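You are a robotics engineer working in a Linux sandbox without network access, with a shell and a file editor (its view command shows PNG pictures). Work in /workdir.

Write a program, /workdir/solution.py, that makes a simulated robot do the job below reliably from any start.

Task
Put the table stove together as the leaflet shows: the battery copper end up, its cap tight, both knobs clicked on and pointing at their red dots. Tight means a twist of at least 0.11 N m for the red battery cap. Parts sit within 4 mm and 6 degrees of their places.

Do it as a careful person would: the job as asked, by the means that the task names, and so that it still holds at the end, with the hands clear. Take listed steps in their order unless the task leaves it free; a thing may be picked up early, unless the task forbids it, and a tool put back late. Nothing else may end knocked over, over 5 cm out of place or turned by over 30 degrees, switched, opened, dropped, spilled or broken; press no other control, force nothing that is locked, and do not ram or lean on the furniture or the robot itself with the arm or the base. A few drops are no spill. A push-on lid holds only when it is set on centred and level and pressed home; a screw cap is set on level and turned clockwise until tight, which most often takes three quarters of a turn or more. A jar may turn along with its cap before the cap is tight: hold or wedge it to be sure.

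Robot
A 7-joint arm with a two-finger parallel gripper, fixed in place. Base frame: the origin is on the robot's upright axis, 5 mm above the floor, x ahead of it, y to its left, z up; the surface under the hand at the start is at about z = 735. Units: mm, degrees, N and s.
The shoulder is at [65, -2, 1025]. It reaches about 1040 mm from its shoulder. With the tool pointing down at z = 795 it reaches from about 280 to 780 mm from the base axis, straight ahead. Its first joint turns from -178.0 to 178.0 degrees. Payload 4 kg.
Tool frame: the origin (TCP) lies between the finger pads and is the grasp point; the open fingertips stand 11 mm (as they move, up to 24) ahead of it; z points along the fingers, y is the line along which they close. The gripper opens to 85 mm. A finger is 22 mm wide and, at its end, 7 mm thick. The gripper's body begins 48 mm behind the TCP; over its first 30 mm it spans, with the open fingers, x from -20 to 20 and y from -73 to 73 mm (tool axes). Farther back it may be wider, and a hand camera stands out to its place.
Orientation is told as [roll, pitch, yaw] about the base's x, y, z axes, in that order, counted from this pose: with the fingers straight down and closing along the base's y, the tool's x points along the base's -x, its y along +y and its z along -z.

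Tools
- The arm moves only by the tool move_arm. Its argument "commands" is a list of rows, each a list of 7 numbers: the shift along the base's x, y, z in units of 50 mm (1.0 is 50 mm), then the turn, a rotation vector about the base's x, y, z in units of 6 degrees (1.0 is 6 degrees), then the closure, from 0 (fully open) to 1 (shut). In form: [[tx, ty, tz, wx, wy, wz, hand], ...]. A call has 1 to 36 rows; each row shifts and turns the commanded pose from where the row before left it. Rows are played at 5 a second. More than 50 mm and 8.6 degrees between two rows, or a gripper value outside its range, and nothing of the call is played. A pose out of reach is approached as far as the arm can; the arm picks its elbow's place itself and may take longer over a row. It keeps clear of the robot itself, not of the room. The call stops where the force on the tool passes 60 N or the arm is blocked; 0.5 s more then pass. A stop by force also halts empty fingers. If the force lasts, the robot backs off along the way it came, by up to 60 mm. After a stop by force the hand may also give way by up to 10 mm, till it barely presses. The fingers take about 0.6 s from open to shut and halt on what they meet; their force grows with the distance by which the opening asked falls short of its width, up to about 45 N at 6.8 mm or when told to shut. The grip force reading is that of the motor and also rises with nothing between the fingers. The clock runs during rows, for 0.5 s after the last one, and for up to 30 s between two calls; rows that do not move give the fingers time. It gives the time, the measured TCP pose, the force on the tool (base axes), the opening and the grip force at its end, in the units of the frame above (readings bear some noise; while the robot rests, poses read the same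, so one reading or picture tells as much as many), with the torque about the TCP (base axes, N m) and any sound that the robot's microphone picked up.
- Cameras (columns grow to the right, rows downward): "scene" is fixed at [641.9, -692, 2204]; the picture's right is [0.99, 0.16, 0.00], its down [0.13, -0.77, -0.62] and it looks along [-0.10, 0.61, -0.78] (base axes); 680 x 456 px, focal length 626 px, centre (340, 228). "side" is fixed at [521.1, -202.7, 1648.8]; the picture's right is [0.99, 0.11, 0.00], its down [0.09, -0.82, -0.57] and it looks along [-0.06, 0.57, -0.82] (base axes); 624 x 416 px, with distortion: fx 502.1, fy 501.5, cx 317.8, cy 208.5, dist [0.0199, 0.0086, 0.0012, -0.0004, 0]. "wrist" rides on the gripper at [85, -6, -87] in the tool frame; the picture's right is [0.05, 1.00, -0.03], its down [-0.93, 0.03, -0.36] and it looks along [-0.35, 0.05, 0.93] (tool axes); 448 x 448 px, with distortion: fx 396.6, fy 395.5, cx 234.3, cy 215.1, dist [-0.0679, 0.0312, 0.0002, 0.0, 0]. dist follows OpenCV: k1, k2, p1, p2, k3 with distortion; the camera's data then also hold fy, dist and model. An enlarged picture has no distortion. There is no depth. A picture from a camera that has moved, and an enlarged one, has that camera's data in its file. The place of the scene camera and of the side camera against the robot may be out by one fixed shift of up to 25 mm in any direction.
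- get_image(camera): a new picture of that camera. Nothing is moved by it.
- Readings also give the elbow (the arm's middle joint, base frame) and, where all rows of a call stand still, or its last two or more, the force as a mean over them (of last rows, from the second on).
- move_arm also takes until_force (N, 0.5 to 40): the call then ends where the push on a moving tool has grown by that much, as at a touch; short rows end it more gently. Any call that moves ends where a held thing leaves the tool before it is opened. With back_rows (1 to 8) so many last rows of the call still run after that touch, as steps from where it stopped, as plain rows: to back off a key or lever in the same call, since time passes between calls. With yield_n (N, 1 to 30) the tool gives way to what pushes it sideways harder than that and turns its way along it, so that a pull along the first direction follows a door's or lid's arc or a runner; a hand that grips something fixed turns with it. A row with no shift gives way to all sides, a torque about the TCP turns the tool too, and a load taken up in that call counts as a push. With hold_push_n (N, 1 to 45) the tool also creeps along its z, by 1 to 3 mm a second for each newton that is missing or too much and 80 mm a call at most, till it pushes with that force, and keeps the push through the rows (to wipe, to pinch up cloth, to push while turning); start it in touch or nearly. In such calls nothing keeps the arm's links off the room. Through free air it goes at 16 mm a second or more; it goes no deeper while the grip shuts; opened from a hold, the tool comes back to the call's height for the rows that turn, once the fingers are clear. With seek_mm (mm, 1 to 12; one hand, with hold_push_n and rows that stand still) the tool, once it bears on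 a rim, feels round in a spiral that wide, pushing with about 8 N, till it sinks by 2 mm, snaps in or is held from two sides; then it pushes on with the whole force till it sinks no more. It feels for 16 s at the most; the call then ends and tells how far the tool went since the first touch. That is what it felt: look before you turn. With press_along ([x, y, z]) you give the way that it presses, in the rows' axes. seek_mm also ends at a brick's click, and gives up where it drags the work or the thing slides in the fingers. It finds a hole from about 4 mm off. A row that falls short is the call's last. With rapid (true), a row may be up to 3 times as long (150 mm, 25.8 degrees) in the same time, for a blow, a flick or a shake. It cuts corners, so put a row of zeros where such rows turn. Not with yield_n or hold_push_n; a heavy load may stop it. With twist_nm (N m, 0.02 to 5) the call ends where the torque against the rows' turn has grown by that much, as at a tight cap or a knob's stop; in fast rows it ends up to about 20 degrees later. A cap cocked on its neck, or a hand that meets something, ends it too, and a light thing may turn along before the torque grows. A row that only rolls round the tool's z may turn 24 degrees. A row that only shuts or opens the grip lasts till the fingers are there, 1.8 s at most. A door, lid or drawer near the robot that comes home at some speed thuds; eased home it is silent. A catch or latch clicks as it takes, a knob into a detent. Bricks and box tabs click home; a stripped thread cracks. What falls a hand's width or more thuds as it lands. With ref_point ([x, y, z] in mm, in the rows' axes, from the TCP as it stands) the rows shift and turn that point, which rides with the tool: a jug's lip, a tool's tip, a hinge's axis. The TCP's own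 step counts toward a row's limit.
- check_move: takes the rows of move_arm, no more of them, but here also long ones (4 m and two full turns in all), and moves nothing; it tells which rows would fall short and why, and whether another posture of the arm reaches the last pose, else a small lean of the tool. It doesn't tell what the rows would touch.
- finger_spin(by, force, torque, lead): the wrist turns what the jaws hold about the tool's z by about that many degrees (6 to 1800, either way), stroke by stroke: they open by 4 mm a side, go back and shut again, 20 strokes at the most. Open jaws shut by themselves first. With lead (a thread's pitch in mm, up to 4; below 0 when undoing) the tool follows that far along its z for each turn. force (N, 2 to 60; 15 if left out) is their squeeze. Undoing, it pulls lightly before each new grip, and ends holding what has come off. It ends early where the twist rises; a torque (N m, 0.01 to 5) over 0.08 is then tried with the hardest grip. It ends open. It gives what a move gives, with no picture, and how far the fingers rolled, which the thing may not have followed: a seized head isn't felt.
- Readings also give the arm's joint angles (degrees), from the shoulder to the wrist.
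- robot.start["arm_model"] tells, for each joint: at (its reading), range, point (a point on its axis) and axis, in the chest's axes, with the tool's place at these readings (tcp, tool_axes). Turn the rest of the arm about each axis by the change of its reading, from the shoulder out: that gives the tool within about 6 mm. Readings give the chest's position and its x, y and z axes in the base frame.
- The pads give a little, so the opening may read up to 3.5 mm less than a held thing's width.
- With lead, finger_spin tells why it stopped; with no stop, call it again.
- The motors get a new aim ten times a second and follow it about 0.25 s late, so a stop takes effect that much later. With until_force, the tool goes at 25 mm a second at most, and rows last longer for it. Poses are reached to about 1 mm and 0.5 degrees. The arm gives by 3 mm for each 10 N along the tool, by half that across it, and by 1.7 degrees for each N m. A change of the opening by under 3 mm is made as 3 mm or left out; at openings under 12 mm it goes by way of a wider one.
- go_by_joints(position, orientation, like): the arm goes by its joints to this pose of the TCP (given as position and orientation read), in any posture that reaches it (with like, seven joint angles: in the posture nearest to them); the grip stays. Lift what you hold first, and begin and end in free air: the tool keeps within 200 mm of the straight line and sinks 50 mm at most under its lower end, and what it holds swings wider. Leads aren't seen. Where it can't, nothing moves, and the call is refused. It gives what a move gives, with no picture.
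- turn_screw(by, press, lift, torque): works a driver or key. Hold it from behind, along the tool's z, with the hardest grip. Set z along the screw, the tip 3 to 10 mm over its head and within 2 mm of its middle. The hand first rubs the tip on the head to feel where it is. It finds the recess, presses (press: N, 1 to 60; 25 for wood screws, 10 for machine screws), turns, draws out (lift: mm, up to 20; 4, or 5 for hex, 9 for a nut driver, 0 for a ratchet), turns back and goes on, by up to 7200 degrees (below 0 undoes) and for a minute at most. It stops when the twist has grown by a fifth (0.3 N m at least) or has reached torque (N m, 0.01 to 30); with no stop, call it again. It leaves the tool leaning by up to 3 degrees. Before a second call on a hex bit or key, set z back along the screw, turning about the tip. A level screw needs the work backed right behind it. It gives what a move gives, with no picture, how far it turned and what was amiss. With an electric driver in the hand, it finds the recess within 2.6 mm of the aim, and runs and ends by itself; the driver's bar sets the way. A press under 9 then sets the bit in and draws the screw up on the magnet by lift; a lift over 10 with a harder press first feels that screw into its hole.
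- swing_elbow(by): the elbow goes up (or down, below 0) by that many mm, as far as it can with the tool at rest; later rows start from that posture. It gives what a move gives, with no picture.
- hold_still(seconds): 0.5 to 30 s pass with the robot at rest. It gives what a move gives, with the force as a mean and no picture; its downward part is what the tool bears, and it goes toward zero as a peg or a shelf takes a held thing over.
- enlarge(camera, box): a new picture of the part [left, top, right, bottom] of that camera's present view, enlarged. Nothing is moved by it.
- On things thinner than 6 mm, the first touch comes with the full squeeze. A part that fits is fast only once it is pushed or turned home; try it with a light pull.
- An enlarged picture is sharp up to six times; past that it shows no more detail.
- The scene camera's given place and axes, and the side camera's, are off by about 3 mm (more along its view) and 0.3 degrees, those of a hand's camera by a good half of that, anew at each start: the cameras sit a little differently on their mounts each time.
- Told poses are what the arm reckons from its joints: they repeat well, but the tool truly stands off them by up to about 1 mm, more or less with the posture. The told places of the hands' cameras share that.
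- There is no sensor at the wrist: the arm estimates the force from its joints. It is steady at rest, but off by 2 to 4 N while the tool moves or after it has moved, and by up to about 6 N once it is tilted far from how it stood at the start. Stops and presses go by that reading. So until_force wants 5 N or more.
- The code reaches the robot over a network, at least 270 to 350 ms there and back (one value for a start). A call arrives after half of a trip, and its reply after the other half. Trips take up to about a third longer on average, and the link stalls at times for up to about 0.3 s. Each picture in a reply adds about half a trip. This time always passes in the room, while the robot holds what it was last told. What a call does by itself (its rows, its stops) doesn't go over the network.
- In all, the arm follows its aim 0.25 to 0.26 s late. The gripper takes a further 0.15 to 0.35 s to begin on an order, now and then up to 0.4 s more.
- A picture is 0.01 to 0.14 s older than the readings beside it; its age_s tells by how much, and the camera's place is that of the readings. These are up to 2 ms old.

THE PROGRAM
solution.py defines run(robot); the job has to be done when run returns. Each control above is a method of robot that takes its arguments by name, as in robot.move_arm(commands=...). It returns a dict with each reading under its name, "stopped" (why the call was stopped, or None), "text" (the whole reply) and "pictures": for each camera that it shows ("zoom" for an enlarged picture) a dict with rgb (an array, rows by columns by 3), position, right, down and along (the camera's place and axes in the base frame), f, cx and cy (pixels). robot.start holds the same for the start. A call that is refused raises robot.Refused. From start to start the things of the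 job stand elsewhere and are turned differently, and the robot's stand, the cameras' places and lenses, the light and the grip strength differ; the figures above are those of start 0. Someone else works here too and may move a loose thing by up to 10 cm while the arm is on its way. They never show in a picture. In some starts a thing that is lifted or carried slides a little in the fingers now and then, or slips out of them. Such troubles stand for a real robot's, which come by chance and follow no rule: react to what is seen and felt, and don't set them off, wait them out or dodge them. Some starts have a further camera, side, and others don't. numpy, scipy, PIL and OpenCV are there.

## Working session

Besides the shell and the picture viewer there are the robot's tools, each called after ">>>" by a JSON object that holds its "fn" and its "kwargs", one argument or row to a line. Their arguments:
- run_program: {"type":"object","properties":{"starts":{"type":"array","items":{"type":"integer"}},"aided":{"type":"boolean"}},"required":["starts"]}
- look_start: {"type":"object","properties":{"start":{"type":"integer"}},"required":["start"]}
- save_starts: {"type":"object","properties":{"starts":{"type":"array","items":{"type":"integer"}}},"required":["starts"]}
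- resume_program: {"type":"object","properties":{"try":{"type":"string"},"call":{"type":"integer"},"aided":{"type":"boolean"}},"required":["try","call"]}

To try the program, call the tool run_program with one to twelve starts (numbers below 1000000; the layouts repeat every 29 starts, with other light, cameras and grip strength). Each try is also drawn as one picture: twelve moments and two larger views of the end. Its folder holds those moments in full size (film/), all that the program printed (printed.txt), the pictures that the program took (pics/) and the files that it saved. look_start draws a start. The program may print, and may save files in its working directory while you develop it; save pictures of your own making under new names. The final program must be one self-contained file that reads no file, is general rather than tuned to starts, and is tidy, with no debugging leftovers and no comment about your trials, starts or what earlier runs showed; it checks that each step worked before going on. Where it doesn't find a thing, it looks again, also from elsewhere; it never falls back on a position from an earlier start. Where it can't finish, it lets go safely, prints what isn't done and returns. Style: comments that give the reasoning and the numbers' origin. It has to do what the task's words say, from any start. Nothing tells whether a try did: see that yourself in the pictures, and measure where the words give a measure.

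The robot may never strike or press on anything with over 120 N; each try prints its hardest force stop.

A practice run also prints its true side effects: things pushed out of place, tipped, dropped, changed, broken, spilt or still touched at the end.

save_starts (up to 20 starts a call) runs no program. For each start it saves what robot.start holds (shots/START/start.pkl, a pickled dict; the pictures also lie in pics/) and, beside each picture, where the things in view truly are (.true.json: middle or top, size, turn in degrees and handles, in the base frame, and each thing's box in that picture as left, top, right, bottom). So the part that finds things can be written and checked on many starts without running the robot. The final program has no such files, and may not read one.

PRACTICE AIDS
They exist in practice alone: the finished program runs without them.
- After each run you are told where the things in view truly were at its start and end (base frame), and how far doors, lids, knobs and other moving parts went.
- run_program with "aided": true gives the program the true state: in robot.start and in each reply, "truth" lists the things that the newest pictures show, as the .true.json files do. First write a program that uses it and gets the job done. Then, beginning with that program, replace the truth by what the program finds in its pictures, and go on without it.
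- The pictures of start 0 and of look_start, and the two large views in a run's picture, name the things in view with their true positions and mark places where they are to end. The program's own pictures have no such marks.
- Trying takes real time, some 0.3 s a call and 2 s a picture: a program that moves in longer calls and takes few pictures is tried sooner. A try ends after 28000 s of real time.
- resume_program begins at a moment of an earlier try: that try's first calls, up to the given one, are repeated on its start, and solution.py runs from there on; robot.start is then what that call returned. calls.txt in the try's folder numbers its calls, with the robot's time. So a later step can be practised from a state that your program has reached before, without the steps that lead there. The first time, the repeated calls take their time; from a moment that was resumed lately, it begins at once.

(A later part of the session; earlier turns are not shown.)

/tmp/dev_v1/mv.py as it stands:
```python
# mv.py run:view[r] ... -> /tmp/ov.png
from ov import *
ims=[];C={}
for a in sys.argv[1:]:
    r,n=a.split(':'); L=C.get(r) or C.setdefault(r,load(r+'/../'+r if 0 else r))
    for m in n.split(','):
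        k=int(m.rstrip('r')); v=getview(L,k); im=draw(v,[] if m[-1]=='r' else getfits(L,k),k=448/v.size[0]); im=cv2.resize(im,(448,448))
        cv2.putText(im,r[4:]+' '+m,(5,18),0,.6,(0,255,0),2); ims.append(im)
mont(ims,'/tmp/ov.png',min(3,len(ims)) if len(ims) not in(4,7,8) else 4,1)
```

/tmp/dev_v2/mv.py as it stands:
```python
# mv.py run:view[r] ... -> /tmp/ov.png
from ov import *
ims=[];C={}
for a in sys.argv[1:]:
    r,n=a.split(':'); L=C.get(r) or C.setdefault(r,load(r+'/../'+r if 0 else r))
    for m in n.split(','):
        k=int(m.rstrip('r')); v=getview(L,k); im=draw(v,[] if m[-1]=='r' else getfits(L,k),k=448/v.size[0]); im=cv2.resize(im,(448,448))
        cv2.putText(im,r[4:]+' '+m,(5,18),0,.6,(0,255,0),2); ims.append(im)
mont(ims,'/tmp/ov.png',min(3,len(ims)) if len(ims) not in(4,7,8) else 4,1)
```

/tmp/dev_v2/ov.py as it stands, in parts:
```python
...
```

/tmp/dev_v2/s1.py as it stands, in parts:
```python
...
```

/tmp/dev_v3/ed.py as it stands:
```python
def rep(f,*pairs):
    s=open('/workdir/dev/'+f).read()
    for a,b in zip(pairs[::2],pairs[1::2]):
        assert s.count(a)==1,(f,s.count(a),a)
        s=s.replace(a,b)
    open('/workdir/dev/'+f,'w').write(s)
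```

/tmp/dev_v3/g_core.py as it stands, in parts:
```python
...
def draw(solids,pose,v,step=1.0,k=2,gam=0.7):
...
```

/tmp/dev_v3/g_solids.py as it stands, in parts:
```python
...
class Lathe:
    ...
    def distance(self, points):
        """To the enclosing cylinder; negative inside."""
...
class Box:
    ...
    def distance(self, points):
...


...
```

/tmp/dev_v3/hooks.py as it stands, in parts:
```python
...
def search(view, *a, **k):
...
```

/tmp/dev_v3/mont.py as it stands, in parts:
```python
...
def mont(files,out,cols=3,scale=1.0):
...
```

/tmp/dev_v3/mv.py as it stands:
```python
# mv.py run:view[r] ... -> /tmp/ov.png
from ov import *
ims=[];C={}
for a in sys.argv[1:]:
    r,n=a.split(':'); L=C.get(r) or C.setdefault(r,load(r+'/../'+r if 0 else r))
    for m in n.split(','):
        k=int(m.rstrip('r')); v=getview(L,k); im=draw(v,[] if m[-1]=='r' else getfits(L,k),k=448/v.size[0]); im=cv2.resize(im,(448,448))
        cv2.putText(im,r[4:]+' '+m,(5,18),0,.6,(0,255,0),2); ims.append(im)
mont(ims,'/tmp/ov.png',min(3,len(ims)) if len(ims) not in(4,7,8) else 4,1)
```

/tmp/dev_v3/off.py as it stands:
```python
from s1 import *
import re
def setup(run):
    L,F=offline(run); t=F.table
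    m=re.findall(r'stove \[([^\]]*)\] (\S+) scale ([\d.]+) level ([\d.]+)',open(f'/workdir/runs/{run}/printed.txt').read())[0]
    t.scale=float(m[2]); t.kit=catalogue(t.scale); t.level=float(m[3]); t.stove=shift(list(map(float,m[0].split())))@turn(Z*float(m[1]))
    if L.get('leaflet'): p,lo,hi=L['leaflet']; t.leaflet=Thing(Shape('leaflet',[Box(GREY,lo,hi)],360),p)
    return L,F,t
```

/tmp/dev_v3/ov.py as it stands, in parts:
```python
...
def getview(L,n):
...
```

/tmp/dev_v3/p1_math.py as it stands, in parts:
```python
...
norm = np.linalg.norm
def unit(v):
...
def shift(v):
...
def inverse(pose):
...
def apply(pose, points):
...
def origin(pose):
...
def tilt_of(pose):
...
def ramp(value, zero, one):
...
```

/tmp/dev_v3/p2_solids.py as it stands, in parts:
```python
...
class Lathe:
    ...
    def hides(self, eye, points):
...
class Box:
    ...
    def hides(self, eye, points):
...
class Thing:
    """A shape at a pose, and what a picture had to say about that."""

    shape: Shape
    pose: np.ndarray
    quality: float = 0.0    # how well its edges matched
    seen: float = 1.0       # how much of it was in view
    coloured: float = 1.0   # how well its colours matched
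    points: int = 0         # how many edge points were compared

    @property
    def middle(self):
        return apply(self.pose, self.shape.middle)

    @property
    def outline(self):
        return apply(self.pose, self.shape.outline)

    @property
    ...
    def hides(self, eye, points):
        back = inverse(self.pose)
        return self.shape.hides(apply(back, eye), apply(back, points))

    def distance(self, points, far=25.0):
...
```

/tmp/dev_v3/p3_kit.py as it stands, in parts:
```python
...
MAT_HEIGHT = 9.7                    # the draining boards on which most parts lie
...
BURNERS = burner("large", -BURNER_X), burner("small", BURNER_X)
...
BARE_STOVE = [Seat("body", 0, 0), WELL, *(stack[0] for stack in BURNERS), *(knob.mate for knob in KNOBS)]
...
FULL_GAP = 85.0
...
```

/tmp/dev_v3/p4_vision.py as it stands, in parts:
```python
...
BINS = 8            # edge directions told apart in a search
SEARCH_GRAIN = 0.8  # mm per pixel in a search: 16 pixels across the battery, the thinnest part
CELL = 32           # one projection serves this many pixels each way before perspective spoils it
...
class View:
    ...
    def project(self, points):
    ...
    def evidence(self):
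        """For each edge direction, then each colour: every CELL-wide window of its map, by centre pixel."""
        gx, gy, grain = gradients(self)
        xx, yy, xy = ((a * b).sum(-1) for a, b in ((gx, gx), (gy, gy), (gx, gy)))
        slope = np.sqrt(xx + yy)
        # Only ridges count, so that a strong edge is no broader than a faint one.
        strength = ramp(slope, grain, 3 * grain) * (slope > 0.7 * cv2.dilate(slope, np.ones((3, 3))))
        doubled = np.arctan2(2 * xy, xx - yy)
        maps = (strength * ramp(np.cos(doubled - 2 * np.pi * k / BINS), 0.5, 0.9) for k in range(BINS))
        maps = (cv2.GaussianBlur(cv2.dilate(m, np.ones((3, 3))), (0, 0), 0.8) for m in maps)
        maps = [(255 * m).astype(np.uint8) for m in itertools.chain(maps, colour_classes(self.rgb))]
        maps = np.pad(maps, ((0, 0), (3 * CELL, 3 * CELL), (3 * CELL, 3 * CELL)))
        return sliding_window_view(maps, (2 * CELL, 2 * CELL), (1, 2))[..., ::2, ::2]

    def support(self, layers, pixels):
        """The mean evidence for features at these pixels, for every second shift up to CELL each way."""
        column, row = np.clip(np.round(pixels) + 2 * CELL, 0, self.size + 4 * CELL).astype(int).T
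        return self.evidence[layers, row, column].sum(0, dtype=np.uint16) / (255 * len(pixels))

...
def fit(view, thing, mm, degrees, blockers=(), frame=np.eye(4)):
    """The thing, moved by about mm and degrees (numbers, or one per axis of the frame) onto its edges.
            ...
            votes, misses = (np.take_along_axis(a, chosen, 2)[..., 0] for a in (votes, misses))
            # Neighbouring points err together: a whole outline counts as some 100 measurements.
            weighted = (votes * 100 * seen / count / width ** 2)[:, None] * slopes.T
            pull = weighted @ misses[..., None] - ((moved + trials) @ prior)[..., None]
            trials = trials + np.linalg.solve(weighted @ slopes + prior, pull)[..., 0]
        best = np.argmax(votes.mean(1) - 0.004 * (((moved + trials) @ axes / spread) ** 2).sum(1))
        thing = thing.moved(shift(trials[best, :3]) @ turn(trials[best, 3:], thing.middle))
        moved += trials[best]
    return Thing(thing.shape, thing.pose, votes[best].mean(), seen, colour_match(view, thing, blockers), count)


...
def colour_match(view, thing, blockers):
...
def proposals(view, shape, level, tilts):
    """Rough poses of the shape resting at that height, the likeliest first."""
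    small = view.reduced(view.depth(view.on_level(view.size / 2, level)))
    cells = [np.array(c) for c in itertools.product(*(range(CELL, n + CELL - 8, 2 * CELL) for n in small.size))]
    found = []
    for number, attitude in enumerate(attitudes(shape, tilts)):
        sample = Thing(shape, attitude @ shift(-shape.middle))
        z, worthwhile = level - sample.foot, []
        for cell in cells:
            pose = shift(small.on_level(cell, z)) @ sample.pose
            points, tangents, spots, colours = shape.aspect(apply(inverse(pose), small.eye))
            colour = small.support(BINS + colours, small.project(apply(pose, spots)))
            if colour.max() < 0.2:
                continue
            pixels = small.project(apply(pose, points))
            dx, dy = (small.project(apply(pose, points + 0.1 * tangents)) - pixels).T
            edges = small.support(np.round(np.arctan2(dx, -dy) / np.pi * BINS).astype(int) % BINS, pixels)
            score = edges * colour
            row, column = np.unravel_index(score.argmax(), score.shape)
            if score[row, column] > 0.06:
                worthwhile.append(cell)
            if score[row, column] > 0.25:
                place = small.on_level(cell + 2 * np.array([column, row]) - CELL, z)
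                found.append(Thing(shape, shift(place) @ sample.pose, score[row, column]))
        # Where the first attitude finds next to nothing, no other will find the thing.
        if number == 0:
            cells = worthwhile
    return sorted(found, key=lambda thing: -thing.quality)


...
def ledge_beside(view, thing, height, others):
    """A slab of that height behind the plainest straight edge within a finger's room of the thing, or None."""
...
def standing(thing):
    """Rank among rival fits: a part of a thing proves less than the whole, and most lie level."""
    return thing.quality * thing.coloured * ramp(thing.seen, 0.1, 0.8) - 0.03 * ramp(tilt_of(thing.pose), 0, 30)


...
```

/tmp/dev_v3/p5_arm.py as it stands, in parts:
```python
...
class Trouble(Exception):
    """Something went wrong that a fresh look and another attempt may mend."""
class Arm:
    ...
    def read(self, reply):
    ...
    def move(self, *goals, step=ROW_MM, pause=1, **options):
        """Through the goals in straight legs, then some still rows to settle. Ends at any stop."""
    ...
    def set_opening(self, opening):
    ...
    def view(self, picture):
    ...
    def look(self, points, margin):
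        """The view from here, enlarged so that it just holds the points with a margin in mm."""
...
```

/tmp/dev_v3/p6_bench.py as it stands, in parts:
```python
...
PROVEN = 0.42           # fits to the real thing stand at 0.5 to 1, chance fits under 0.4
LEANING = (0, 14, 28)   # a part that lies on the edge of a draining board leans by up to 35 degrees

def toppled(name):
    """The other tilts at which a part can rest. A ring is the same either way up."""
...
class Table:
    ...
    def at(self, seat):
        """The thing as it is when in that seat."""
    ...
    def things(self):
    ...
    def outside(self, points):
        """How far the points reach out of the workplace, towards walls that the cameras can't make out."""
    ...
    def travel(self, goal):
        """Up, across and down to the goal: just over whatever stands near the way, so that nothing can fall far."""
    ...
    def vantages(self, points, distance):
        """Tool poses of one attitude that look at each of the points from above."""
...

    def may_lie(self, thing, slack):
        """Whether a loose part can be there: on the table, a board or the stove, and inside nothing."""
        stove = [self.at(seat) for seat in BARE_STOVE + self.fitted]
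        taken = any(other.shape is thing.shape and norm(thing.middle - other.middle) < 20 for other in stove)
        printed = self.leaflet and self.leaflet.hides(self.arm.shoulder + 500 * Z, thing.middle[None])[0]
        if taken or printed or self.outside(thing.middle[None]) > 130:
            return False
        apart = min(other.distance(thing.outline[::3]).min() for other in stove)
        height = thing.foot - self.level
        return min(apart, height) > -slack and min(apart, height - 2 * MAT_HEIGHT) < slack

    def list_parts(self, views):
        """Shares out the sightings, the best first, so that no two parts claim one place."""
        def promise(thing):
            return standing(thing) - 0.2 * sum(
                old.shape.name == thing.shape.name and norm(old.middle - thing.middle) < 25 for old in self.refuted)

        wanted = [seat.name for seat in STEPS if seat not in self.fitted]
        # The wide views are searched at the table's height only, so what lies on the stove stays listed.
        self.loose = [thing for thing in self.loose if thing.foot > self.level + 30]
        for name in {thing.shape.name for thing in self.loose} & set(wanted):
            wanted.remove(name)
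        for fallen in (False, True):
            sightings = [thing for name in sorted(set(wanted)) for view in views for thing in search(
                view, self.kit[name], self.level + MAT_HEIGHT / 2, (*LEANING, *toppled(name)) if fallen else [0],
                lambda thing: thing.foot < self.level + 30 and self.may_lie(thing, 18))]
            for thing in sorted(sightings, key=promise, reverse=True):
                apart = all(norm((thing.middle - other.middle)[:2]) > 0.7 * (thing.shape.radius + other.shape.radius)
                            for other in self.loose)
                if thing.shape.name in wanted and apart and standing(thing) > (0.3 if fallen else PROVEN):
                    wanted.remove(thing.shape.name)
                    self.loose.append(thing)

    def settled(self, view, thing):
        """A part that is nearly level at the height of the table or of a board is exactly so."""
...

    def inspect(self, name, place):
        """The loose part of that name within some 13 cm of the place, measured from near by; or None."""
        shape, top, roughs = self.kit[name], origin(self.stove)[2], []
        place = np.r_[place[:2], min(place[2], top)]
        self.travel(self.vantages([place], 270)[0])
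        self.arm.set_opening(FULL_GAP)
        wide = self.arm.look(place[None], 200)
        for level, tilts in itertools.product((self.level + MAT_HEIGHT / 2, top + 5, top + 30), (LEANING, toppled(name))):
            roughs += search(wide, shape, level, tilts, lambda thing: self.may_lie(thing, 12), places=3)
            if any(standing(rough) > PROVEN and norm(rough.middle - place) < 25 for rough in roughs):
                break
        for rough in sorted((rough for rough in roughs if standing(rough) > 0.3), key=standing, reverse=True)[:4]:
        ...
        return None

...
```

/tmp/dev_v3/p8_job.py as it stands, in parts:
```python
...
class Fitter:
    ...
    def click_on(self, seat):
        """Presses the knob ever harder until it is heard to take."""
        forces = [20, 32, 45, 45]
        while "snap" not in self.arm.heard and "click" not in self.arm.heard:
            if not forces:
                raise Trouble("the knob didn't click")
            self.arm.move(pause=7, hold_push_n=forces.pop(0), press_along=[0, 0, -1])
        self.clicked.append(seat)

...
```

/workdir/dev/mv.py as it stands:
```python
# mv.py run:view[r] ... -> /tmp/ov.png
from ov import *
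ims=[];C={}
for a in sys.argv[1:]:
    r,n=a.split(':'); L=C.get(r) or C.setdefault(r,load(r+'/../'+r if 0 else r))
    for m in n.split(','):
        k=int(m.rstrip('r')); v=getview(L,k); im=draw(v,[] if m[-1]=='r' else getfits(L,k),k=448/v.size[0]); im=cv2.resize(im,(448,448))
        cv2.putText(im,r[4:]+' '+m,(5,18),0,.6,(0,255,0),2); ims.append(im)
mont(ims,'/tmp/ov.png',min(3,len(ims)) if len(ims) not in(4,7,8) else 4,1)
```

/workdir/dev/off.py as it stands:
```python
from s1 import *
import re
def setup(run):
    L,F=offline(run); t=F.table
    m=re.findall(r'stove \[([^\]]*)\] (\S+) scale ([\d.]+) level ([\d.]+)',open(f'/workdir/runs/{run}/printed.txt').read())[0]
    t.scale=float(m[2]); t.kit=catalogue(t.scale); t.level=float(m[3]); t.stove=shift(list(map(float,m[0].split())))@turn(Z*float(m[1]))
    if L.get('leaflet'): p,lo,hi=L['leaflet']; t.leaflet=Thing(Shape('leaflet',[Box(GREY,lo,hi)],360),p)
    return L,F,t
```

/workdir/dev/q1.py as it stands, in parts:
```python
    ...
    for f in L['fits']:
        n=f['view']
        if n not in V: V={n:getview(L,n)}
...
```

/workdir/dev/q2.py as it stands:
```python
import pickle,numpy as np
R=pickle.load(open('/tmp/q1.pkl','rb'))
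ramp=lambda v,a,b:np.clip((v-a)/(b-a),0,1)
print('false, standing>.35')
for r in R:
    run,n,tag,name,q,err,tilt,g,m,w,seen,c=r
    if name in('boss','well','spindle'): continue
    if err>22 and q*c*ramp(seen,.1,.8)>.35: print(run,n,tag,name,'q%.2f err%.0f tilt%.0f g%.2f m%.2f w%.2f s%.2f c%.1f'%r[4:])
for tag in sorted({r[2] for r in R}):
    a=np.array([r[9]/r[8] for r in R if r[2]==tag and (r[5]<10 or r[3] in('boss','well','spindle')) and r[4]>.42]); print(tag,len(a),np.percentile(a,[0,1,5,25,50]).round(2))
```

```bash
cd /workdir/dev && export OMP_NUM_THREADS=1 OPENBLAS_NUM_THREADS=1 && sed -i "s/        n=f\['view'\]/        n=f['view']\n        if f['name'] not in c1: continue/" q1.py && time python3 q1.py && python3 q2.py
```

```text
3884
false, standing>.35
014_start2 43 search large burner lid q0.38 err44 tilt21 g0.67 m0.38 w0.28 s1.00 c1.0
014_start2 52 search small burner lid q0.43 err175 tilt7 g0.89 m0.42 w0.38 s1.00 c1.0
014_start2 76 search knob q0.58 err113 tilt55 g0.69 m0.61 w0.07 s1.00 c1.0
014_start3 93 search knob q0.35 err126 tilt51 g0.72 m0.35 w0.23 s1.00 c1.0
014_start3 135 search battery q0.76 err43 tilt25 g0.63 m0.76 w0.70 s1.00 c0.6
014_start3 136 inspect battery q0.69 err41 tilt25 g0.10 m0.65 w0.57 s1.00 c0.7
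014_start5 43 search large burner lid q0.55 err106 tilt38 g0.84 m0.55 w0.24 s0.96 c1.0
014_start5 82 search knob q0.41 err56 tilt57 g0.79 m0.41 w0.19 s0.96 c1.0
014_start5 104 search battery q0.82 err33 tilt30 g0.66 m0.82 w0.66 s1.00 c0.5
014_start5 105 inspect battery q0.77 err25 tilt29 g0.11 m0.72 w0.34 s1.00 c0.6
014_start5 107 search battery q0.69 err117 tilt164 g0.60 m0.64 w0.58 s1.00 c0.8
014_start5 107 search battery q0.52 err84 tilt96 g0.75 m0.52 w0.49 s1.00 c0.8
014_start5 108 inspect battery q0.69 err117 tilt164 g0.10 m0.64 w0.59 s1.00 c0.8
014_start5 109 search battery q0.51 err177 tilt97 g0.85 m0.51 w0.50 s1.00 c0.8
014_start5 110 search battery q0.45 err177 tilt98 g0.15 m0.44 w0.33 s1.00 c0.8
014_start5 110 inspect battery q0.46 err177 tilt98 g0.15 m0.44 w0.32 s1.00 c0.8
014_start5 126 search battery q0.77 err322 tilt46 g0.83 m0.76 w0.64 s0.92 c0.5
014_start5 127 search battery q0.43 err252 tilt79 g0.15 m0.42 w0.22 s1.00 c0.9
014_start6 25 search small burner head q0.42 err229 tilt44 g0.90 m0.42 w0.04 s0.88 c1.0
014_start6 43 search large burner lid q0.40 err116 tilt38 g0.56 m0.40 w0.25 s1.00 c1.0
014_start6 49 search small burner lid q0.52 err98 tilt25 g0.79 m0.52 w0.40 s1.00 c1.0
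016_start1 49 search large burner lid q0.73 err194 tilt4 g0.81 m0.71 w0.50 s0.66 c0.7
016_start10 52 search small burner lid q0.42 err98 tilt19 g0.84 m0.42 w0.32 s1.00 c0.9
016_start5 10 search drip bowl q0.65 err186 tilt37 g0.90 m0.65 w0.12 s1.00 c1.0
016_start5 14 search drip bowl q0.40 err30 tilt7 g0.67 m0.40 w0.34 s0.81 c1.0
016_start5 32 search small burner head q0.59 err175 tilt51 g0.92 m0.61 w0.03 s0.86 c1.0
016_start5 50 search large burner lid q0.54 err103 tilt34 g0.81 m0.53 w0.24 s1.00 c1.0
016_start5 56 search small burner lid q0.36 err145 tilt31 g0.76 m0.36 w0.13 s0.90 c1.0
016_start7 52 search small burner lid q0.52 err160 tilt14 g0.68 m0.53 w0.47 s0.64 c1.0
016_start9 52 search small burner lid q0.54 err176 tilt40 g0.91 m0.56 w0.22 s1.00 c1.0
016_start9 85 search knob q0.41 err73 tilt18 g0.64 m0.41 w0.23 s1.00 c1.0
016_start9 91 search knob q0.37 err27 tilt52 g0.73 m0.37 w0.10 s0.79 c1.0
017_start13 23 search large burner head q0.53 err521 tilt52 g1.13 m0.54 w0.04 s1.00 c1.0
017_start13 23 search large burner head q0.38 err506 tilt34 g1.16 m0.38 w0.04 s1.00 c1.0
017_start13 23 search large burner head q0.41 err319 tilt171 g0.67 m0.41 w0.25 s1.00 c1.0
017_start13 24 inspect large burner head q0.35 err520 tilt51 g0.19 m0.35 w0.00 s1.00 c1.0
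017_start13 27 inspect large burner head q0.40 err440 tilt50 g0.18 m0.32 w0.08 s0.93 c1.0
017_start13 28 search large burner head q0.59 err503 tilt51 g0.93 m0.68 w0.04 s1.00 c1.0
017_start13 28 search large burner head q0.39 err401 tilt166 g0.70 m0.38 w0.23 s1.00 c1.0
017_start13 28 search large burner head q0.39 err391 tilt166 g0.64 m0.39 w0.29 s1.00 c1.0
017_start13 29 inspect large burner head q0.52 err507 tilt52 g0.18 m0.52 w0.03 s1.00 c1.0
017_start13 46 search small burner head q0.47 err128 tilt50 g0.81 m0.47 w0.07 s1.00 c1.0
017_start13 49 search small burner head q0.35 err101 tilt51 g0.82 m0.43 w0.03 s1.00 c1.0
017_start13 49 search small burner head q0.41 err128 tilt45 g0.67 m0.29 w0.09 s1.00 c1.0
017_start13 67 search large burner lid q0.54 err133 tilt43 g0.68 m0.55 w0.18 s0.87 c1.0
017_start13 73 search small burner lid q0.41 err162 tilt8 g0.77 m0.40 w0.32 s0.85 c0.9
017_start13 97 search knob q0.44 err228 tilt57 g1.00 m0.44 w0.29 s1.00 c1.0
017_start13 97 search knob q0.36 err137 tilt36 g1.03 m0.36 w0.24 s1.00 c1.0
017_start13 97 search knob q0.51 err242 tilt122 g1.02 m0.38 w0.05 s1.00 c0.7
017_start13 97 search knob q0.41 err54 tilt121 g0.64 m0.41 w0.28 s1.00 c1.0
017_start13 97 search knob q0.37 err107 tilt120 g0.65 m0.36 w0.05 s0.79 c1.0
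017_start13 97 search knob q0.40 err96 tilt127 g0.56 m0.39 w0.10 s1.00 c1.0
017_start13 98 search knob q0.48 err242 tilt122 g0.16 m0.48 w0.06 s1.00 c1.0
017_start13 99 search knob q0.42 err283 tilt125 g0.80 m0.42 w0.13 s1.00 c1.0
017_start13 99 search knob q0.46 err273 tilt125 g0.82 m0.46 w0.01 s1.00 c0.9
017_start13 99 search knob q0.36 err158 tilt118 g0.44 m0.36 w0.07 s1.00 c1.0
017_start13 103 search knob q0.43 err229 tilt56 g1.00 m0.44 w0.31 s1.00 c1.0
017_start13 103 search knob q0.36 err137 tilt34 g1.03 m0.36 w0.25 s1.00 c1.0
017_start13 103 search knob q0.38 err247 tilt122 g1.02 m0.38 w0.15 s1.00 c1.0
017_start13 103 search knob q0.42 err53 tilt120 g0.63 m0.42 w0.32 s1.00 c1.0
017_start13 103 search knob q0.38 err111 tilt123 g0.72 m0.42 w0.04 s1.00 c1.0
017_start13 103 search knob q0.39 err84 tilt122 g0.58 m0.38 w0.26 s1.00 c1.0
017_start13 103 search knob q0.37 err96 tilt114 g0.58 m0.37 w0.05 s0.87 c1.0
017_start13 104 inspect knob q0.39 err219 tilt59 g0.15 m0.34 w0.08 s1.00 c1.0
017_start13 108 search knob q0.45 err61 tilt111 g0.58 m0.44 w0.07 s1.00 c1.0
017_start13 108 search knob q0.44 err68 tilt123 g0.50 m0.43 w0.16 s0.97 c1.0
017_start16 28 search small burner head q0.48 err197 tilt49 g0.85 m0.54 w0.00 s0.85 c1.0
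017_start16 46 search large burner lid q0.53 err91 tilt32 g0.76 m0.53 w0.25 s1.00 c1.0
017_start16 52 search small burner lid q0.57 err162 tilt14 g0.76 m0.54 w0.42 s0.65 c1.0
017_start16 72 search knob q0.61 err195 tilt43 g0.85 m0.61 w0.02 s0.73 c1.0
017_start16 80 search knob q0.36 err64 tilt64 g0.65 m0.37 w0.15 s1.00 c1.0
017_start17 10 search drip bowl q0.65 err247 tilt31 g1.10 m0.66 w0.39 s0.59 c1.0
017_start17 16 search drip bowl q0.64 err223 tilt33 g1.06 m0.64 w0.40 s0.67 c1.0
017_start17 22 search large burner head q0.37 err224 tilt43 g1.07 m0.31 w0.20 s1.00 c1.0
017_start17 46 search large burner lid q0.38 err143 tilt31 g0.73 m0.39 w0.32 s1.00 c1.0
017_start17 70 search knob q0.53 err79 tilt53 g0.89 m0.53 w0.11 s1.00 c1.0
017_start17 70 search knob q0.49 err127 tilt44 g0.92 m0.49 w0.03 s0.92 c1.0
017_start17 70 search knob q0.69 err96 tilt133 g0.91 m0.68 w0.02 s1.00 c1.0
017_start17 70 search knob q0.62 err128 tilt133 g0.93 m0.61 w0.02 s0.95 c1.0
017_start17 71 inspect knob q0.46 err96 tilt132 g0.14 m0.47 w0.02 s1.00 c1.0
017_start17 71 search knob q0.45 err99 tilt49 g0.15 m0.45 w0.01 s1.00 c1.0
017_start17 72 inspect knob q0.46 err129 tilt132 g0.15 m0.46 w0.06 s0.98 c1.0
017_start17 72 search knob q0.52 err117 tilt47 g0.14 m0.51 w0.05 s0.92 c1.0
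017_start17 73 pick knob q0.40 err106 tilt57 g0.11 m0.41 w0.02 s0.94 c1.0
017_start17 74 search knob q0.62 err112 tilt119 g0.84 m0.61 w0.01 s1.00 c1.0
017_start17 75 inspect knob q0.40 err114 tilt119 g0.13 m0.41 w0.01 s1.00 c1.0
017_start17 94 search battery q0.51 err466 tilt77 g0.69 m0.51 w0.47 s0.83 c1.0
017_start17 94 search battery q0.42 err447 tilt82 g0.81 m0.42 w0.32 s1.00 c0.9
017_start17 95 inspect battery q0.58 err472 tilt62 g0.15 m0.58 w0.54 s0.71 c1.0
017_start3 46 search large burner lid q0.40 err83 tilt21 g0.72 m0.40 w0.34 s1.00 c1.0
017_start3 70 search knob q0.44 err102 tilt43 g0.76 m0.43 w0.13 s1.00 c1.0
017_start4 10 search drip bowl q0.81 err162 tilt38 g0.86 m0.81 w0.05 s1.00 c1.0
017_start4 11 inspect drip bowl q0.80 err162 tilt38 g0.29 m0.49 w0.01 s1.00 c1.0
017_start4 13 search drip bowl q0.54 err130 tilt27 g0.79 m0.55 w0.04 s1.00 c1.0
017_start4 13 search drip bowl q0.51 err136 tilt28 g0.82 m0.51 w0.01 s1.00 c1.0
017_start4 14 search drip bowl q0.46 err141 tilt28 g0.26 m0.47 w0.00 s1.00 c1.0
017_start4 52 search large burner lid q0.35 err95 tilt25 g0.80 m0.36 w0.23 s1.00 c1.0
017_start4 82 search knob q0.59 err218 tilt36 g0.93 m0.61 w0.01 s0.85 c1.0
017_start9 52 search small burner lid q0.71 err176 tilt40 g0.95 m0.71 w0.06 s1.00 c1.0
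after 585 [0.48 0.61 0.82 0.92 0.95]
inspect 262 [0.87 0.91 0.92 0.94 0.97]
line_up 484 [0.21 0.25 0.39 0.75 0.88]
measure_stove 294 [0.76 0.77 0.87 0.92 0.95]
pick 256 [0.85 0.86 0.91 0.95 0.97]
screw_tight 231 [0.9  0.91 0.92 0.94 0.97]
search 735 [0.67 0.84 0.89 0.94 0.96]
see_seated 263 [0.85 0.86 0.88 0.94 0.97]
real	0m41.826s
user	0m41.127s
sys	0m0.356s
```

```bash
cd /workdir/dev && export OMP_NUM_THREADS=1 OPENBLAS_NUM_THREADS=1 && python3 mv.py 016_start1:49 016_start7:52 017_start17:94,95,10 017_start13:22
```

```text
(no output)
```

View /tmp/ov.png

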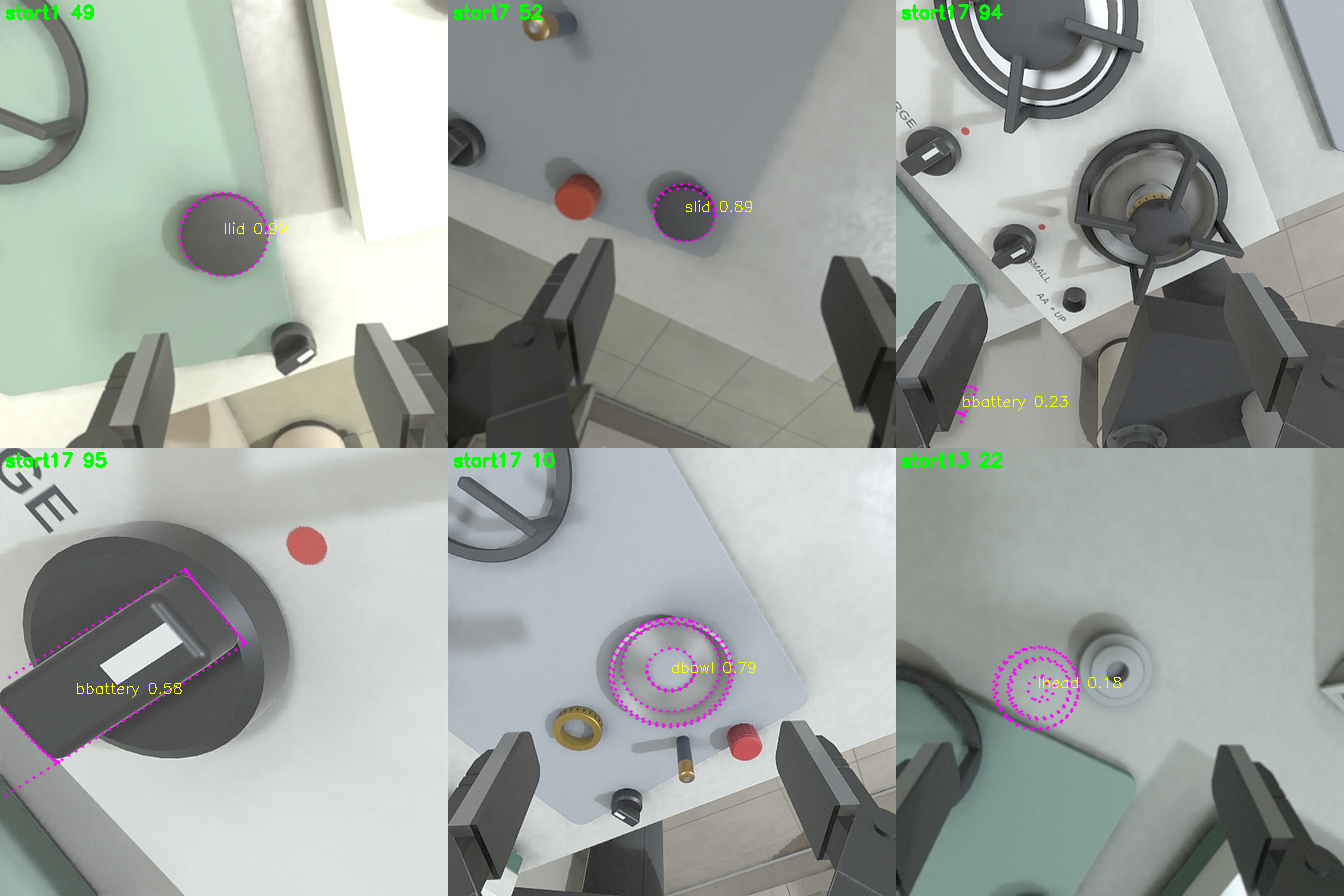

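```bash
cd /workdir/dev && export OMP_NUM_THREADS=1 OPENBLAS_NUM_THREADS=1 && python3 - <<'EOF'
from ed import rep
rep('p2_solids.py','''    points: int = 0         # how many edge points were compared
''','''    points: int = 0         # how many edge points were compared
    weakest: float = 0.0    # how well the edges matched in the direction where they did so least
''','''        back = inverse(self.pose)
        return self.shape.hides(apply(back, eye), apply(back, points))
''','''        hidden = norm(np.cross(unit(points - eye), self.middle - eye), axis=1) < self.shape.extent + 2
        if hidden.any():
            back = inverse(self.pose)
            hidden[hidden] = self.shape.hides(apply(back, eye), apply(back, points[hidden]))
        return hidden
''')
rep('p4_vision.py','''    return Thing(thing.shape, thing.pose, votes[best].mean(), seen, colour_match(view, thing, blockers), count)
''','''    facing = (slopes[:, :3] @ view.pose[:3, :2] @ np.array([np.cos(DIRECTIONS), np.sin(DIRECTIONS)])) ** 4
    weakest = (votes[best] @ facing / facing.sum(0)).min()
    return Thing(thing.shape, thing.pose, votes[best].mean(), seen, colour_match(view, thing, blockers), count, weakest)
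''','''SEARCH_GRAIN = 0.8''','''DIRECTIONS = np.arange(BINS) * np.pi / BINS
SEARCH_GRAIN = 0.8''','''ramp(np.cos(doubled - 2 * np.pi * k / BINS), 0.5, 0.9) for k in range(BINS))''','''ramp(np.cos(doubled - 2 * direction), 0.5, 0.9) for direction in DIRECTIONS)''',
'''    """Rank among rival fits: a part of a thing proves less than the whole, and most lie level."""
    return thing.quality * thing.coloured * ramp(thing.seen, 0.1, 0.8) - 0.03 * ramp(tilt_of(thing.pose), 0, 30)
''','''    """Rank among rival fits. Any straight edge looks like a disc seen edge on, so edges of every direction
    have to match; a part of a thing proves less than the whole; and most things lie level."""
    edges = min(thing.quality, 1.3 * thing.weakest)
    return edges * thing.coloured * ramp(thing.seen, 0.1, 0.8) - 0.03 * ramp(tilt_of(thing.pose), 0, 30)
''','''            edges = small.support(np.round(np.arctan2(dx, -dy) / np.pi * BINS).astype(int) % BINS, pixels)
            score = edges * colour
''','''            doubled = (dy - 1j * dx) ** 2
            layers = np.round(np.angle(doubled) / (2 * np.pi) * BINS).astype(int) % BINS
            lengthwise = (doubled * doubled.sum().conjugate()).real > 0
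            score = colour * np.sqrt(np.prod([small.support(layers[some], pixels[some])
                                              for some in (lengthwise, ~lengthwise)], axis=0))
''','''(255 * len(pixels))''','''(255 * max(len(pixels), 1))''')
EOF
cat > q3.py <<'EOF'
from off import *
run,n,name=sys.argv[1],int(sys.argv[2]),sys.argv[3]
L,F,t=setup(run); v=getview(L,n); sh=t.kit[name]
tr=[x for x in L['views'][n]['truth'] if NAME.get(x['name'],x['name'])==name]; print(tr,t.level)
P=proposals(v,sh,t.level+MAT_HEIGHT/2,LEANING)
for p in P[:6]:
    f=fit(v,p,(4,4,7),10); print(round(p.quality,2),p.middle,round(tilt_of(p.pose)),'->',f.middle,round(tilt_of(f.pose)),round(f.quality,2),round(f.weakest,2),round(f.foot-t.level,1))
f=fit(v,P[0],(4,4,7),10)
T=Thing(sh,shift(np.array(tr[0]['centre'])-sh.middle))
c=v.project(T.middle).astype(int)*6
ims=[draw(v,x,k=6,gam=1,label=False)[max(c[1]-330,0):c[1]+330,max(c[0]-330,0):c[0]+330] for x in ([],[f],[T])]
mont(ims,'/tmp/ov.png',3,1)
EOF
python3 q3.py 017_start13 22 'large burner head'
```

```text
[{'name': 'large burner head', 'centre': [509.0, 590.0, 758.0], 'size': [55.0, 55.0, 19.0], 'yaw': -10.0, 'tilt': 0, 'foot_top_z': [749.0, 767.0]}] 747.9
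0.83 [507.97 589.27 768.51] 14 -> [509.42 586.55 749.25] 8 0.68 0.64 -12.0
0.82 [506.59 589.66 768.51] 14 -> [509.41 586.48 749.07] 9 0.68 0.64 -12.6
0.8 [507.58 590.67 773.91] 28 -> [509.45 586.34 750.4 ] 22 0.65 0.59 -16.5
0.8 [508.78 589.07 762.18] 0 -> [509.44 586.47 749.04] 9 0.69 0.65 -12.5
0.8 [510.04 591.7  768.51] 14 -> [509.45 586.48 749.07] 9 0.68 0.64 -12.6
0.8 [508.93 590.29 773.91] 28 -> [509.47 586.33 750.28] 23 0.66 0.6 -17.0
```

View /tmp/ov.png

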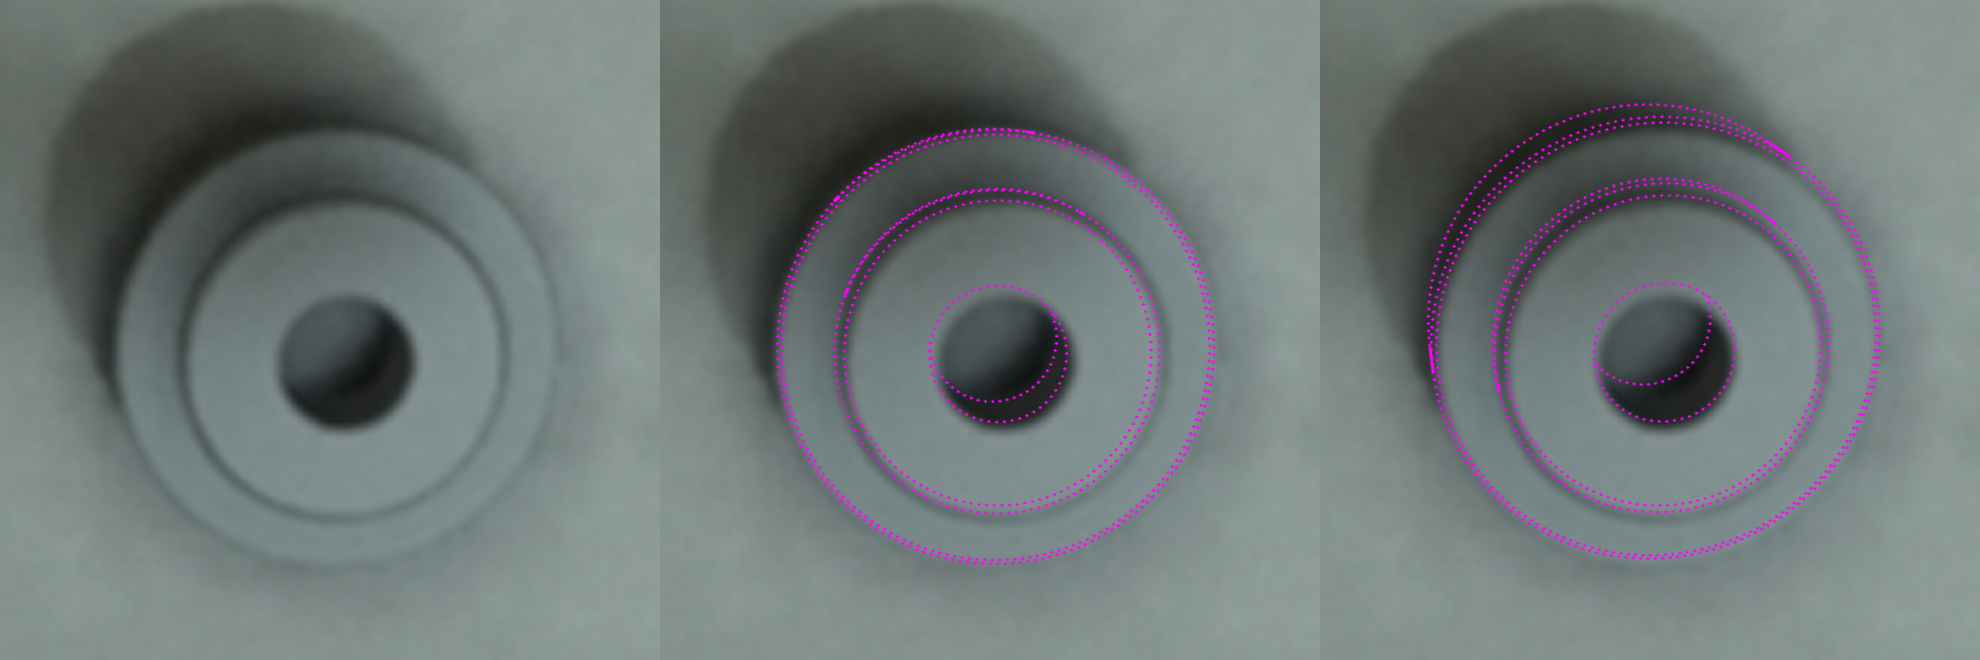

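```bash
cd /workdir/dev && export OMP_NUM_THREADS=1 OPENBLAS_NUM_THREADS=1 && python3 - <<'EOF'
from ed import rep
s=open('p6_bench.py').read()
a=s.index('    def may_lie('); b=s.index('    def list_parts(')
s=s[:a]+'''    def may_lie(self, view, slack, thing):
        """Whether a loose part can be there: on the table, a board or the stove, inside nothing and behind nothing."""
        stove = [self.at(seat) for seat in BARE_STOVE + self.fitted]
        taken = any(other.shape is thing.shape and norm(thing.middle - other.middle) < 20 for other in stove)
        if taken or self.outside(thing.middle[None]) > 130:
            return False
        outline, height = thing.outline[::3], thing.foot - self.level
        apart = min(other.distance(outline).min() for other in stove)
        hidden = np.any([other.hides(view.eye, outline + slack * Z) for other in (*stove, self.leaflet) if other], 0)
        return min(apart, height) > -slack and min(apart, height - 2 * MAT_HEIGHT) < slack and hidden.mean() < 0.7

'''+s[b:]
a=s.index('    def inspect(')
s=s[:a]+'''    def look_round(self, place):
        """A wide view that takes in some 13 cm round the place."""
        self.travel(self.vantages([place], 270)[0])
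        self.arm.set_opening(FULL_GAP)
        return self.arm.look(place[None], 200)

    def measure_part(self, rough):
        """The part as an enlarged picture shows it, whichever way up; None if it is no such part."""
        near = self.arm.look(rough.outline, 12)
        allowed = functools.partial(self.may_lie, near, 8)
        found = [fit(near, rough, (3, 3, 6), 6)]
        for tilts in (LEANING, toppled(rough.shape.name)):
            found += search(near, rough.shape, max(rough.foot, self.level), tilts, allowed, places=1)
        best = max(filter(allowed, found), key=explained, default=None)
        return self.settled(near, best) if best and standing(best) > PROVEN else None

    def inspect(self, name, place):
        """The loose part of that name at or near the place; or None."""
        top, roughs = origin(self.stove)[2], []
        place = np.r_[place[:2], min(place[2], top)]
        wide = self.look_round(place)
        levels = (self.level + MAT_HEIGHT / 2, top + 5, top + 30)
        for level, tilts in itertools.product(levels, (LEANING, toppled(name))):
            found = search(wide, self.kit[name], level, tilts, functools.partial(self.may_lie, wide, ROUGH), places=3)
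            roughs += [rough for rough in found if standing(rough) > 0.3]
            if any(standing(rough) > PROVEN and norm(rough.middle - place) < 25 for rough in roughs):
                break
        for rough in sorted(roughs, key=lambda rough: norm(rough.middle - place) / 500 - standing(rough))[:4]:
            if norm((rough.middle - place)[:2]) > 60:   # near the picture's edge, or a finger
                place, wide = rough.middle, self.look_round(rough.middle)
            if part := self.measure_part(rough):
                height = MAT_HEIGHT * self.scale
                self.ledge = part.foot < self.level + height / 2 and ledge_beside(wide, part, height, self.things())
                return part
        return None

    def leads(self, name, place):
        """Where parts of that name were last seen, the nearest to the place first."""
        return sorted((thing for thing in self.loose if thing.shape.name == name),
                      key=lambda thing: norm(thing.middle - place))

    def locate(self, seat):
        """A loose part for the seat: from where one was last seen, else from the stove, onto which it may have fallen."""
        for lead in (*self.leads(seat.name, self.at(seat).middle), *(self.at(stack[0]) for stack in BURNERS)):
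            if part := self.inspect(seat.name, lead.middle):
                stale = self.leads(seat.name, part.middle)[:1]
                self.loose = [part, *(thing for thing in self.loose
                                      if thing not in stale and norm(thing.middle - part.middle) > 12)]
                return part
            if lead in self.loose:
                self.loose.remove(lead)
                self.refuted.append(lead)
        self.doubted = True
        raise Trouble(f"the {seat.name} wasn't found")


'''
open('p6_bench.py','w').write(s)
rep('p6_bench.py','self.may_lie(thing, 18)','self.may_lie(view, ROUGH, thing)','''LEANING = (0, 14, 28) ''','''ROUGH = 20.0            # a wide view tells a part's distance to about this
LEANING = (0, 14, 28) ''')
rep('p8_job.py','''        forces = [20, 32, 45, 45]
        while "snap" not in self.arm.heard and "click" not in self.arm.heard:
            if not forces:
                raise Trouble("the knob didn't click")
            self.arm.move(pause=7, hold_push_n=forces.pop(0), press_along=[0, 0, -1])
''','''        arm, forces = self.arm, [20, 32, 45, 54]
        while "snap" not in arm.heard and "click" not in arm.heard:
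            if not forces:
                raise Trouble("the knob didn't click")
            force = forces.pop(0)
            arm.move(pause=7, hold_push_n=min(force, 45), press_along=[0, 0, -1])
            if force > 45:  # past the limit of a held push, the arm's own spring adds 10 N for each 3 mm
                arm.move(shift(0.3 * (45 - force) * Z) @ arm.aim, step=1, pause=4)
''')
EOF
cat > q4.py <<'EOF'
from off import *
# surveys offline
for d in sorted(glob.glob('/workdir/runs/%s/log.pkl'%sys.argv[1])):
    run=d.split('/')[-2]
    try: L,F,t=setup(run)
    except Exception as e: print(run,e); continue
    V=[getview(L,n) for n in range(1,5)]; t0=time.process_time(); t.list_parts(V)
    T=[x for n in range(1,5) for x in L['views'][n]['truth']]
    bad=[];low=[]
    for p in t.loose:
        e=min([norm(p.middle-x['centre']) for x in T if NAME.get(x['name'],x['name'])==p.shape.name]+[999])
        if e>22: bad.append((p.shape.name,round(e),round(standing(p),2),round(tilt_of(p.pose))))
        elif standing(p)<.5: low.append((p.shape.name,round(standing(p),2),round(p.quality,2),round(p.coloured,2),round(p.seen,2)))
    print(run,len(t.loose),'%.0fs'%(time.process_time()-t0),'BAD',bad,'low',low,flush=True)
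EOF
(python3 q4.py '016_*' > /tmp/a.txt 2>&1 &  python3 q4.py '01[57]_*' >/tmp/b.txt 2>&1; wait); cat /tmp/a.txt /tmp/b.txt | sed 's/np.float64//g'
```

```text
016_start1 14 10s BAD [] low []
016_start10 14 12s BAD [] low []
016_start5 14 16s BAD [] low []
016_start7 14 15s BAD [] low []
016_start9 13 14s BAD [('large burner lid', 135, (0.95), 2)] low []
015_start13 list index out of range
015_start16 list index out of range
015_start17 list index out of range
015_start22 list index out of range
015_start27 list index out of range
015_start3 list index out of range
015_start4 list index out of range
015_start6 list index out of range
017_start0 14 13s BAD [] low []
017_start1 14 10s BAD [] low []
017_start13 14 92s BAD [] low []
017_start16 14 15s BAD [] low []
017_start17 14 86s BAD [] low [('battery cap', (0.49), (0.64), 0.78, (1.0)), ('battery', (0.35), (0.45), 0.79, (1.0))]
017_start3 14 11s BAD [] low []
017_start4 14 18s BAD [('battery', 35, (0.36), 107)] low []
017_start9 13 13s BAD [('large burner lid', 134, (0.95), 1)] low []
```

```bash
cd /workdir/dev && export OMP_NUM_THREADS=1 OPENBLAS_NUM_THREADS=1 && cat > q5.py <<'EOF'
from off import *
ims=[]
for a in sys.argv[1:]:
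    run,name=a.split(':'); L,F,t=setup(run); sh=t.kit[name]
    print(run,[ (x['name'],x['centre'],x['tilt']) for x in L['truth0'] if NAME.get(x['name'],x['name']).split()[-1]==name.split()[-1]])
    for n in range(1,5):
        v=getview(L,n)
        tr=[x for x in L['truth0'] if NAME.get(x['name'],x['name'])==name]
        S=search(v,sh,t.level+MAT_HEIGHT/2,[0],lambda x:x.foot<t.level+30 and t.may_lie(v,20,x))
        print(n,[(x.middle.round(),round(float(standing(x)),2),round(float(x.quality),2),round(float(x.weakest),2),round(x.coloured,2),round(tilt_of(x.pose))) for x in S[:3]])
        for c in [np.array(x['centre']) for x in tr]+[x.middle for x in S[:1] if standing(x)>.4]:
            u=v.project(c).astype(int)
            if (u>20).all() and (u<v.size-20).all():
                im=draw(v,S[:2],k=4,gam=.8,label=False); im=cv2.copyMakeBorder(im,200,200,200,200,0); ims.append(im[u[1]*4:u[1]*4+400,u[0]*4:u[0]*4+400])
mont(ims,'/tmp/ov.png',4,1)
EOF
python3 q5.py '017_start9:large burner lid' 017_start17:battery 017_start4:battery; grep -n "parts" ../runs/017_start9/printed.txt | cut -c1-900
```

```text
017_start9 [('large burner lid', [269.0, 585.0, 767.0], 0), ('small burner lid', [696.0, 241.0, 767.0], 0)]
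1 [(array([693., 246., 761.]), 0.53, 0.61, 0.42, 1.0, 22), (array([775., 332., 760.]), 0.37, 0.4, 0.3, 1.0, 13), (array([761., 368., 770.]), 0.17, 0.3, 0.15, 1.0, 17)]
2 [(array([705., 244., 745.]), 0.47, 0.49, 0.39, 1.0, 17), (array([754., 361., 768.]), 0.14, 0.32, 0.17, 0.76, 19), (array([785., 325., 766.]), 0.12, 0.33, 0.11, 0.94, 10)]
3 [(array([269., 587., 770.]), 0.9, 0.9, 0.88, 1.0, 9), (array([146., 537., 751.]), 0.58, 0.89, 0.84, 0.66, 3), (array([ 43., 660., 758.]), 0.23, 0.4, 0.24, 0.75, 4)]
4 [(array([149., 534., 736.]), 0.95, 1.0, 0.99, 0.96, 1), (array([271., 587., 753.]), 0.71, 0.73, 0.63, 1.0, 13), (array([-81., 530., 761.]), 0.22, 0.25, 0.18, 1.0, 14)]
017_start17 [('battery', [546.0, 28.0, 765.0], 0)]
1 []
2 []
3 [(array([682., 217., 759.]), 0.13, 0.36, 0.29, 0.36, 2), (array([563., 263., 782.]), -0.0, 0.49, 0.43, 0.01, 4)]
4 [(array([544.,  24., 753.]), 0.35, 0.45, 0.38, 0.79, 0), (array([548., 124., 761.]), 0.1, 0.44, 0.23, 0.36, 6), (array([687., 220., 750.]), 0.05, 0.53, 0.18, 0.22, 5)]
017_start4 [('battery', [594.0, 0.0, 767.0], 0)]
1 [(array([594.,  -3., 758.]), 0.25, 0.65, 0.22, 0.88, 4), (array([621.,  71., 762.]), 0.24, 0.67, 0.55, 0.36, 0), (array([703., -51., 759.]), -0.01, 0.33, 0.01, 0.28, 14)]
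2 []
3 [(array([414., 626., 763.]), 0.11, 0.33, 0.25, 0.36, 10)]
4 [(array([319., 664., 763.]), 0.05, 0.33, 0.11, 0.36, 2), (array([219., 353., 765.]), 0.04, 0.38, 0.26, 0.17, 12), (array([368., 672., 763.]), 0.02, 0.3, 0.08, 0.31, 6)]
32:> list_parts  #38
33:  14 parts 14.4s [('small burner lid', [697.0, 243.0, 771.0], 0.99, 9), ('large flame ring', [149.0, 535.0, 761.0], 0.92, 2), ('small flame ring', [659.0, 305.0, 755.0], 0.91, 13), ('large burner lid', [269.0, 587.0, 770.0], 0.9, 9), ('drip bowl', [33.0, 669.0, 764.0], 0.87, 1), ('drip bowl', [710.0, 113.0, 766.0], 0.86, 1), ('large burner head', [391.0, 708.0, 758.0], 0.69, 2), ('small burner head', [663.0, 494.0, 760.0], 0.69, 2), ('battery', [524.0, 141.0, 765.0], 0.75, 0), ('pot stand', [795.0, 360.0, 785.0], 0.68, 10), ('pot stand', [293.0, 797.0, 781.0], 0.65, 6), ('knob', [145.0, 458.0, 768.0], 0.57, 1), ('knob', [507.0, 230.0, 766.0], 0.57, 3), ('battery cap', [604.0, 79.0, 755.0], 0.65, 2)]
```

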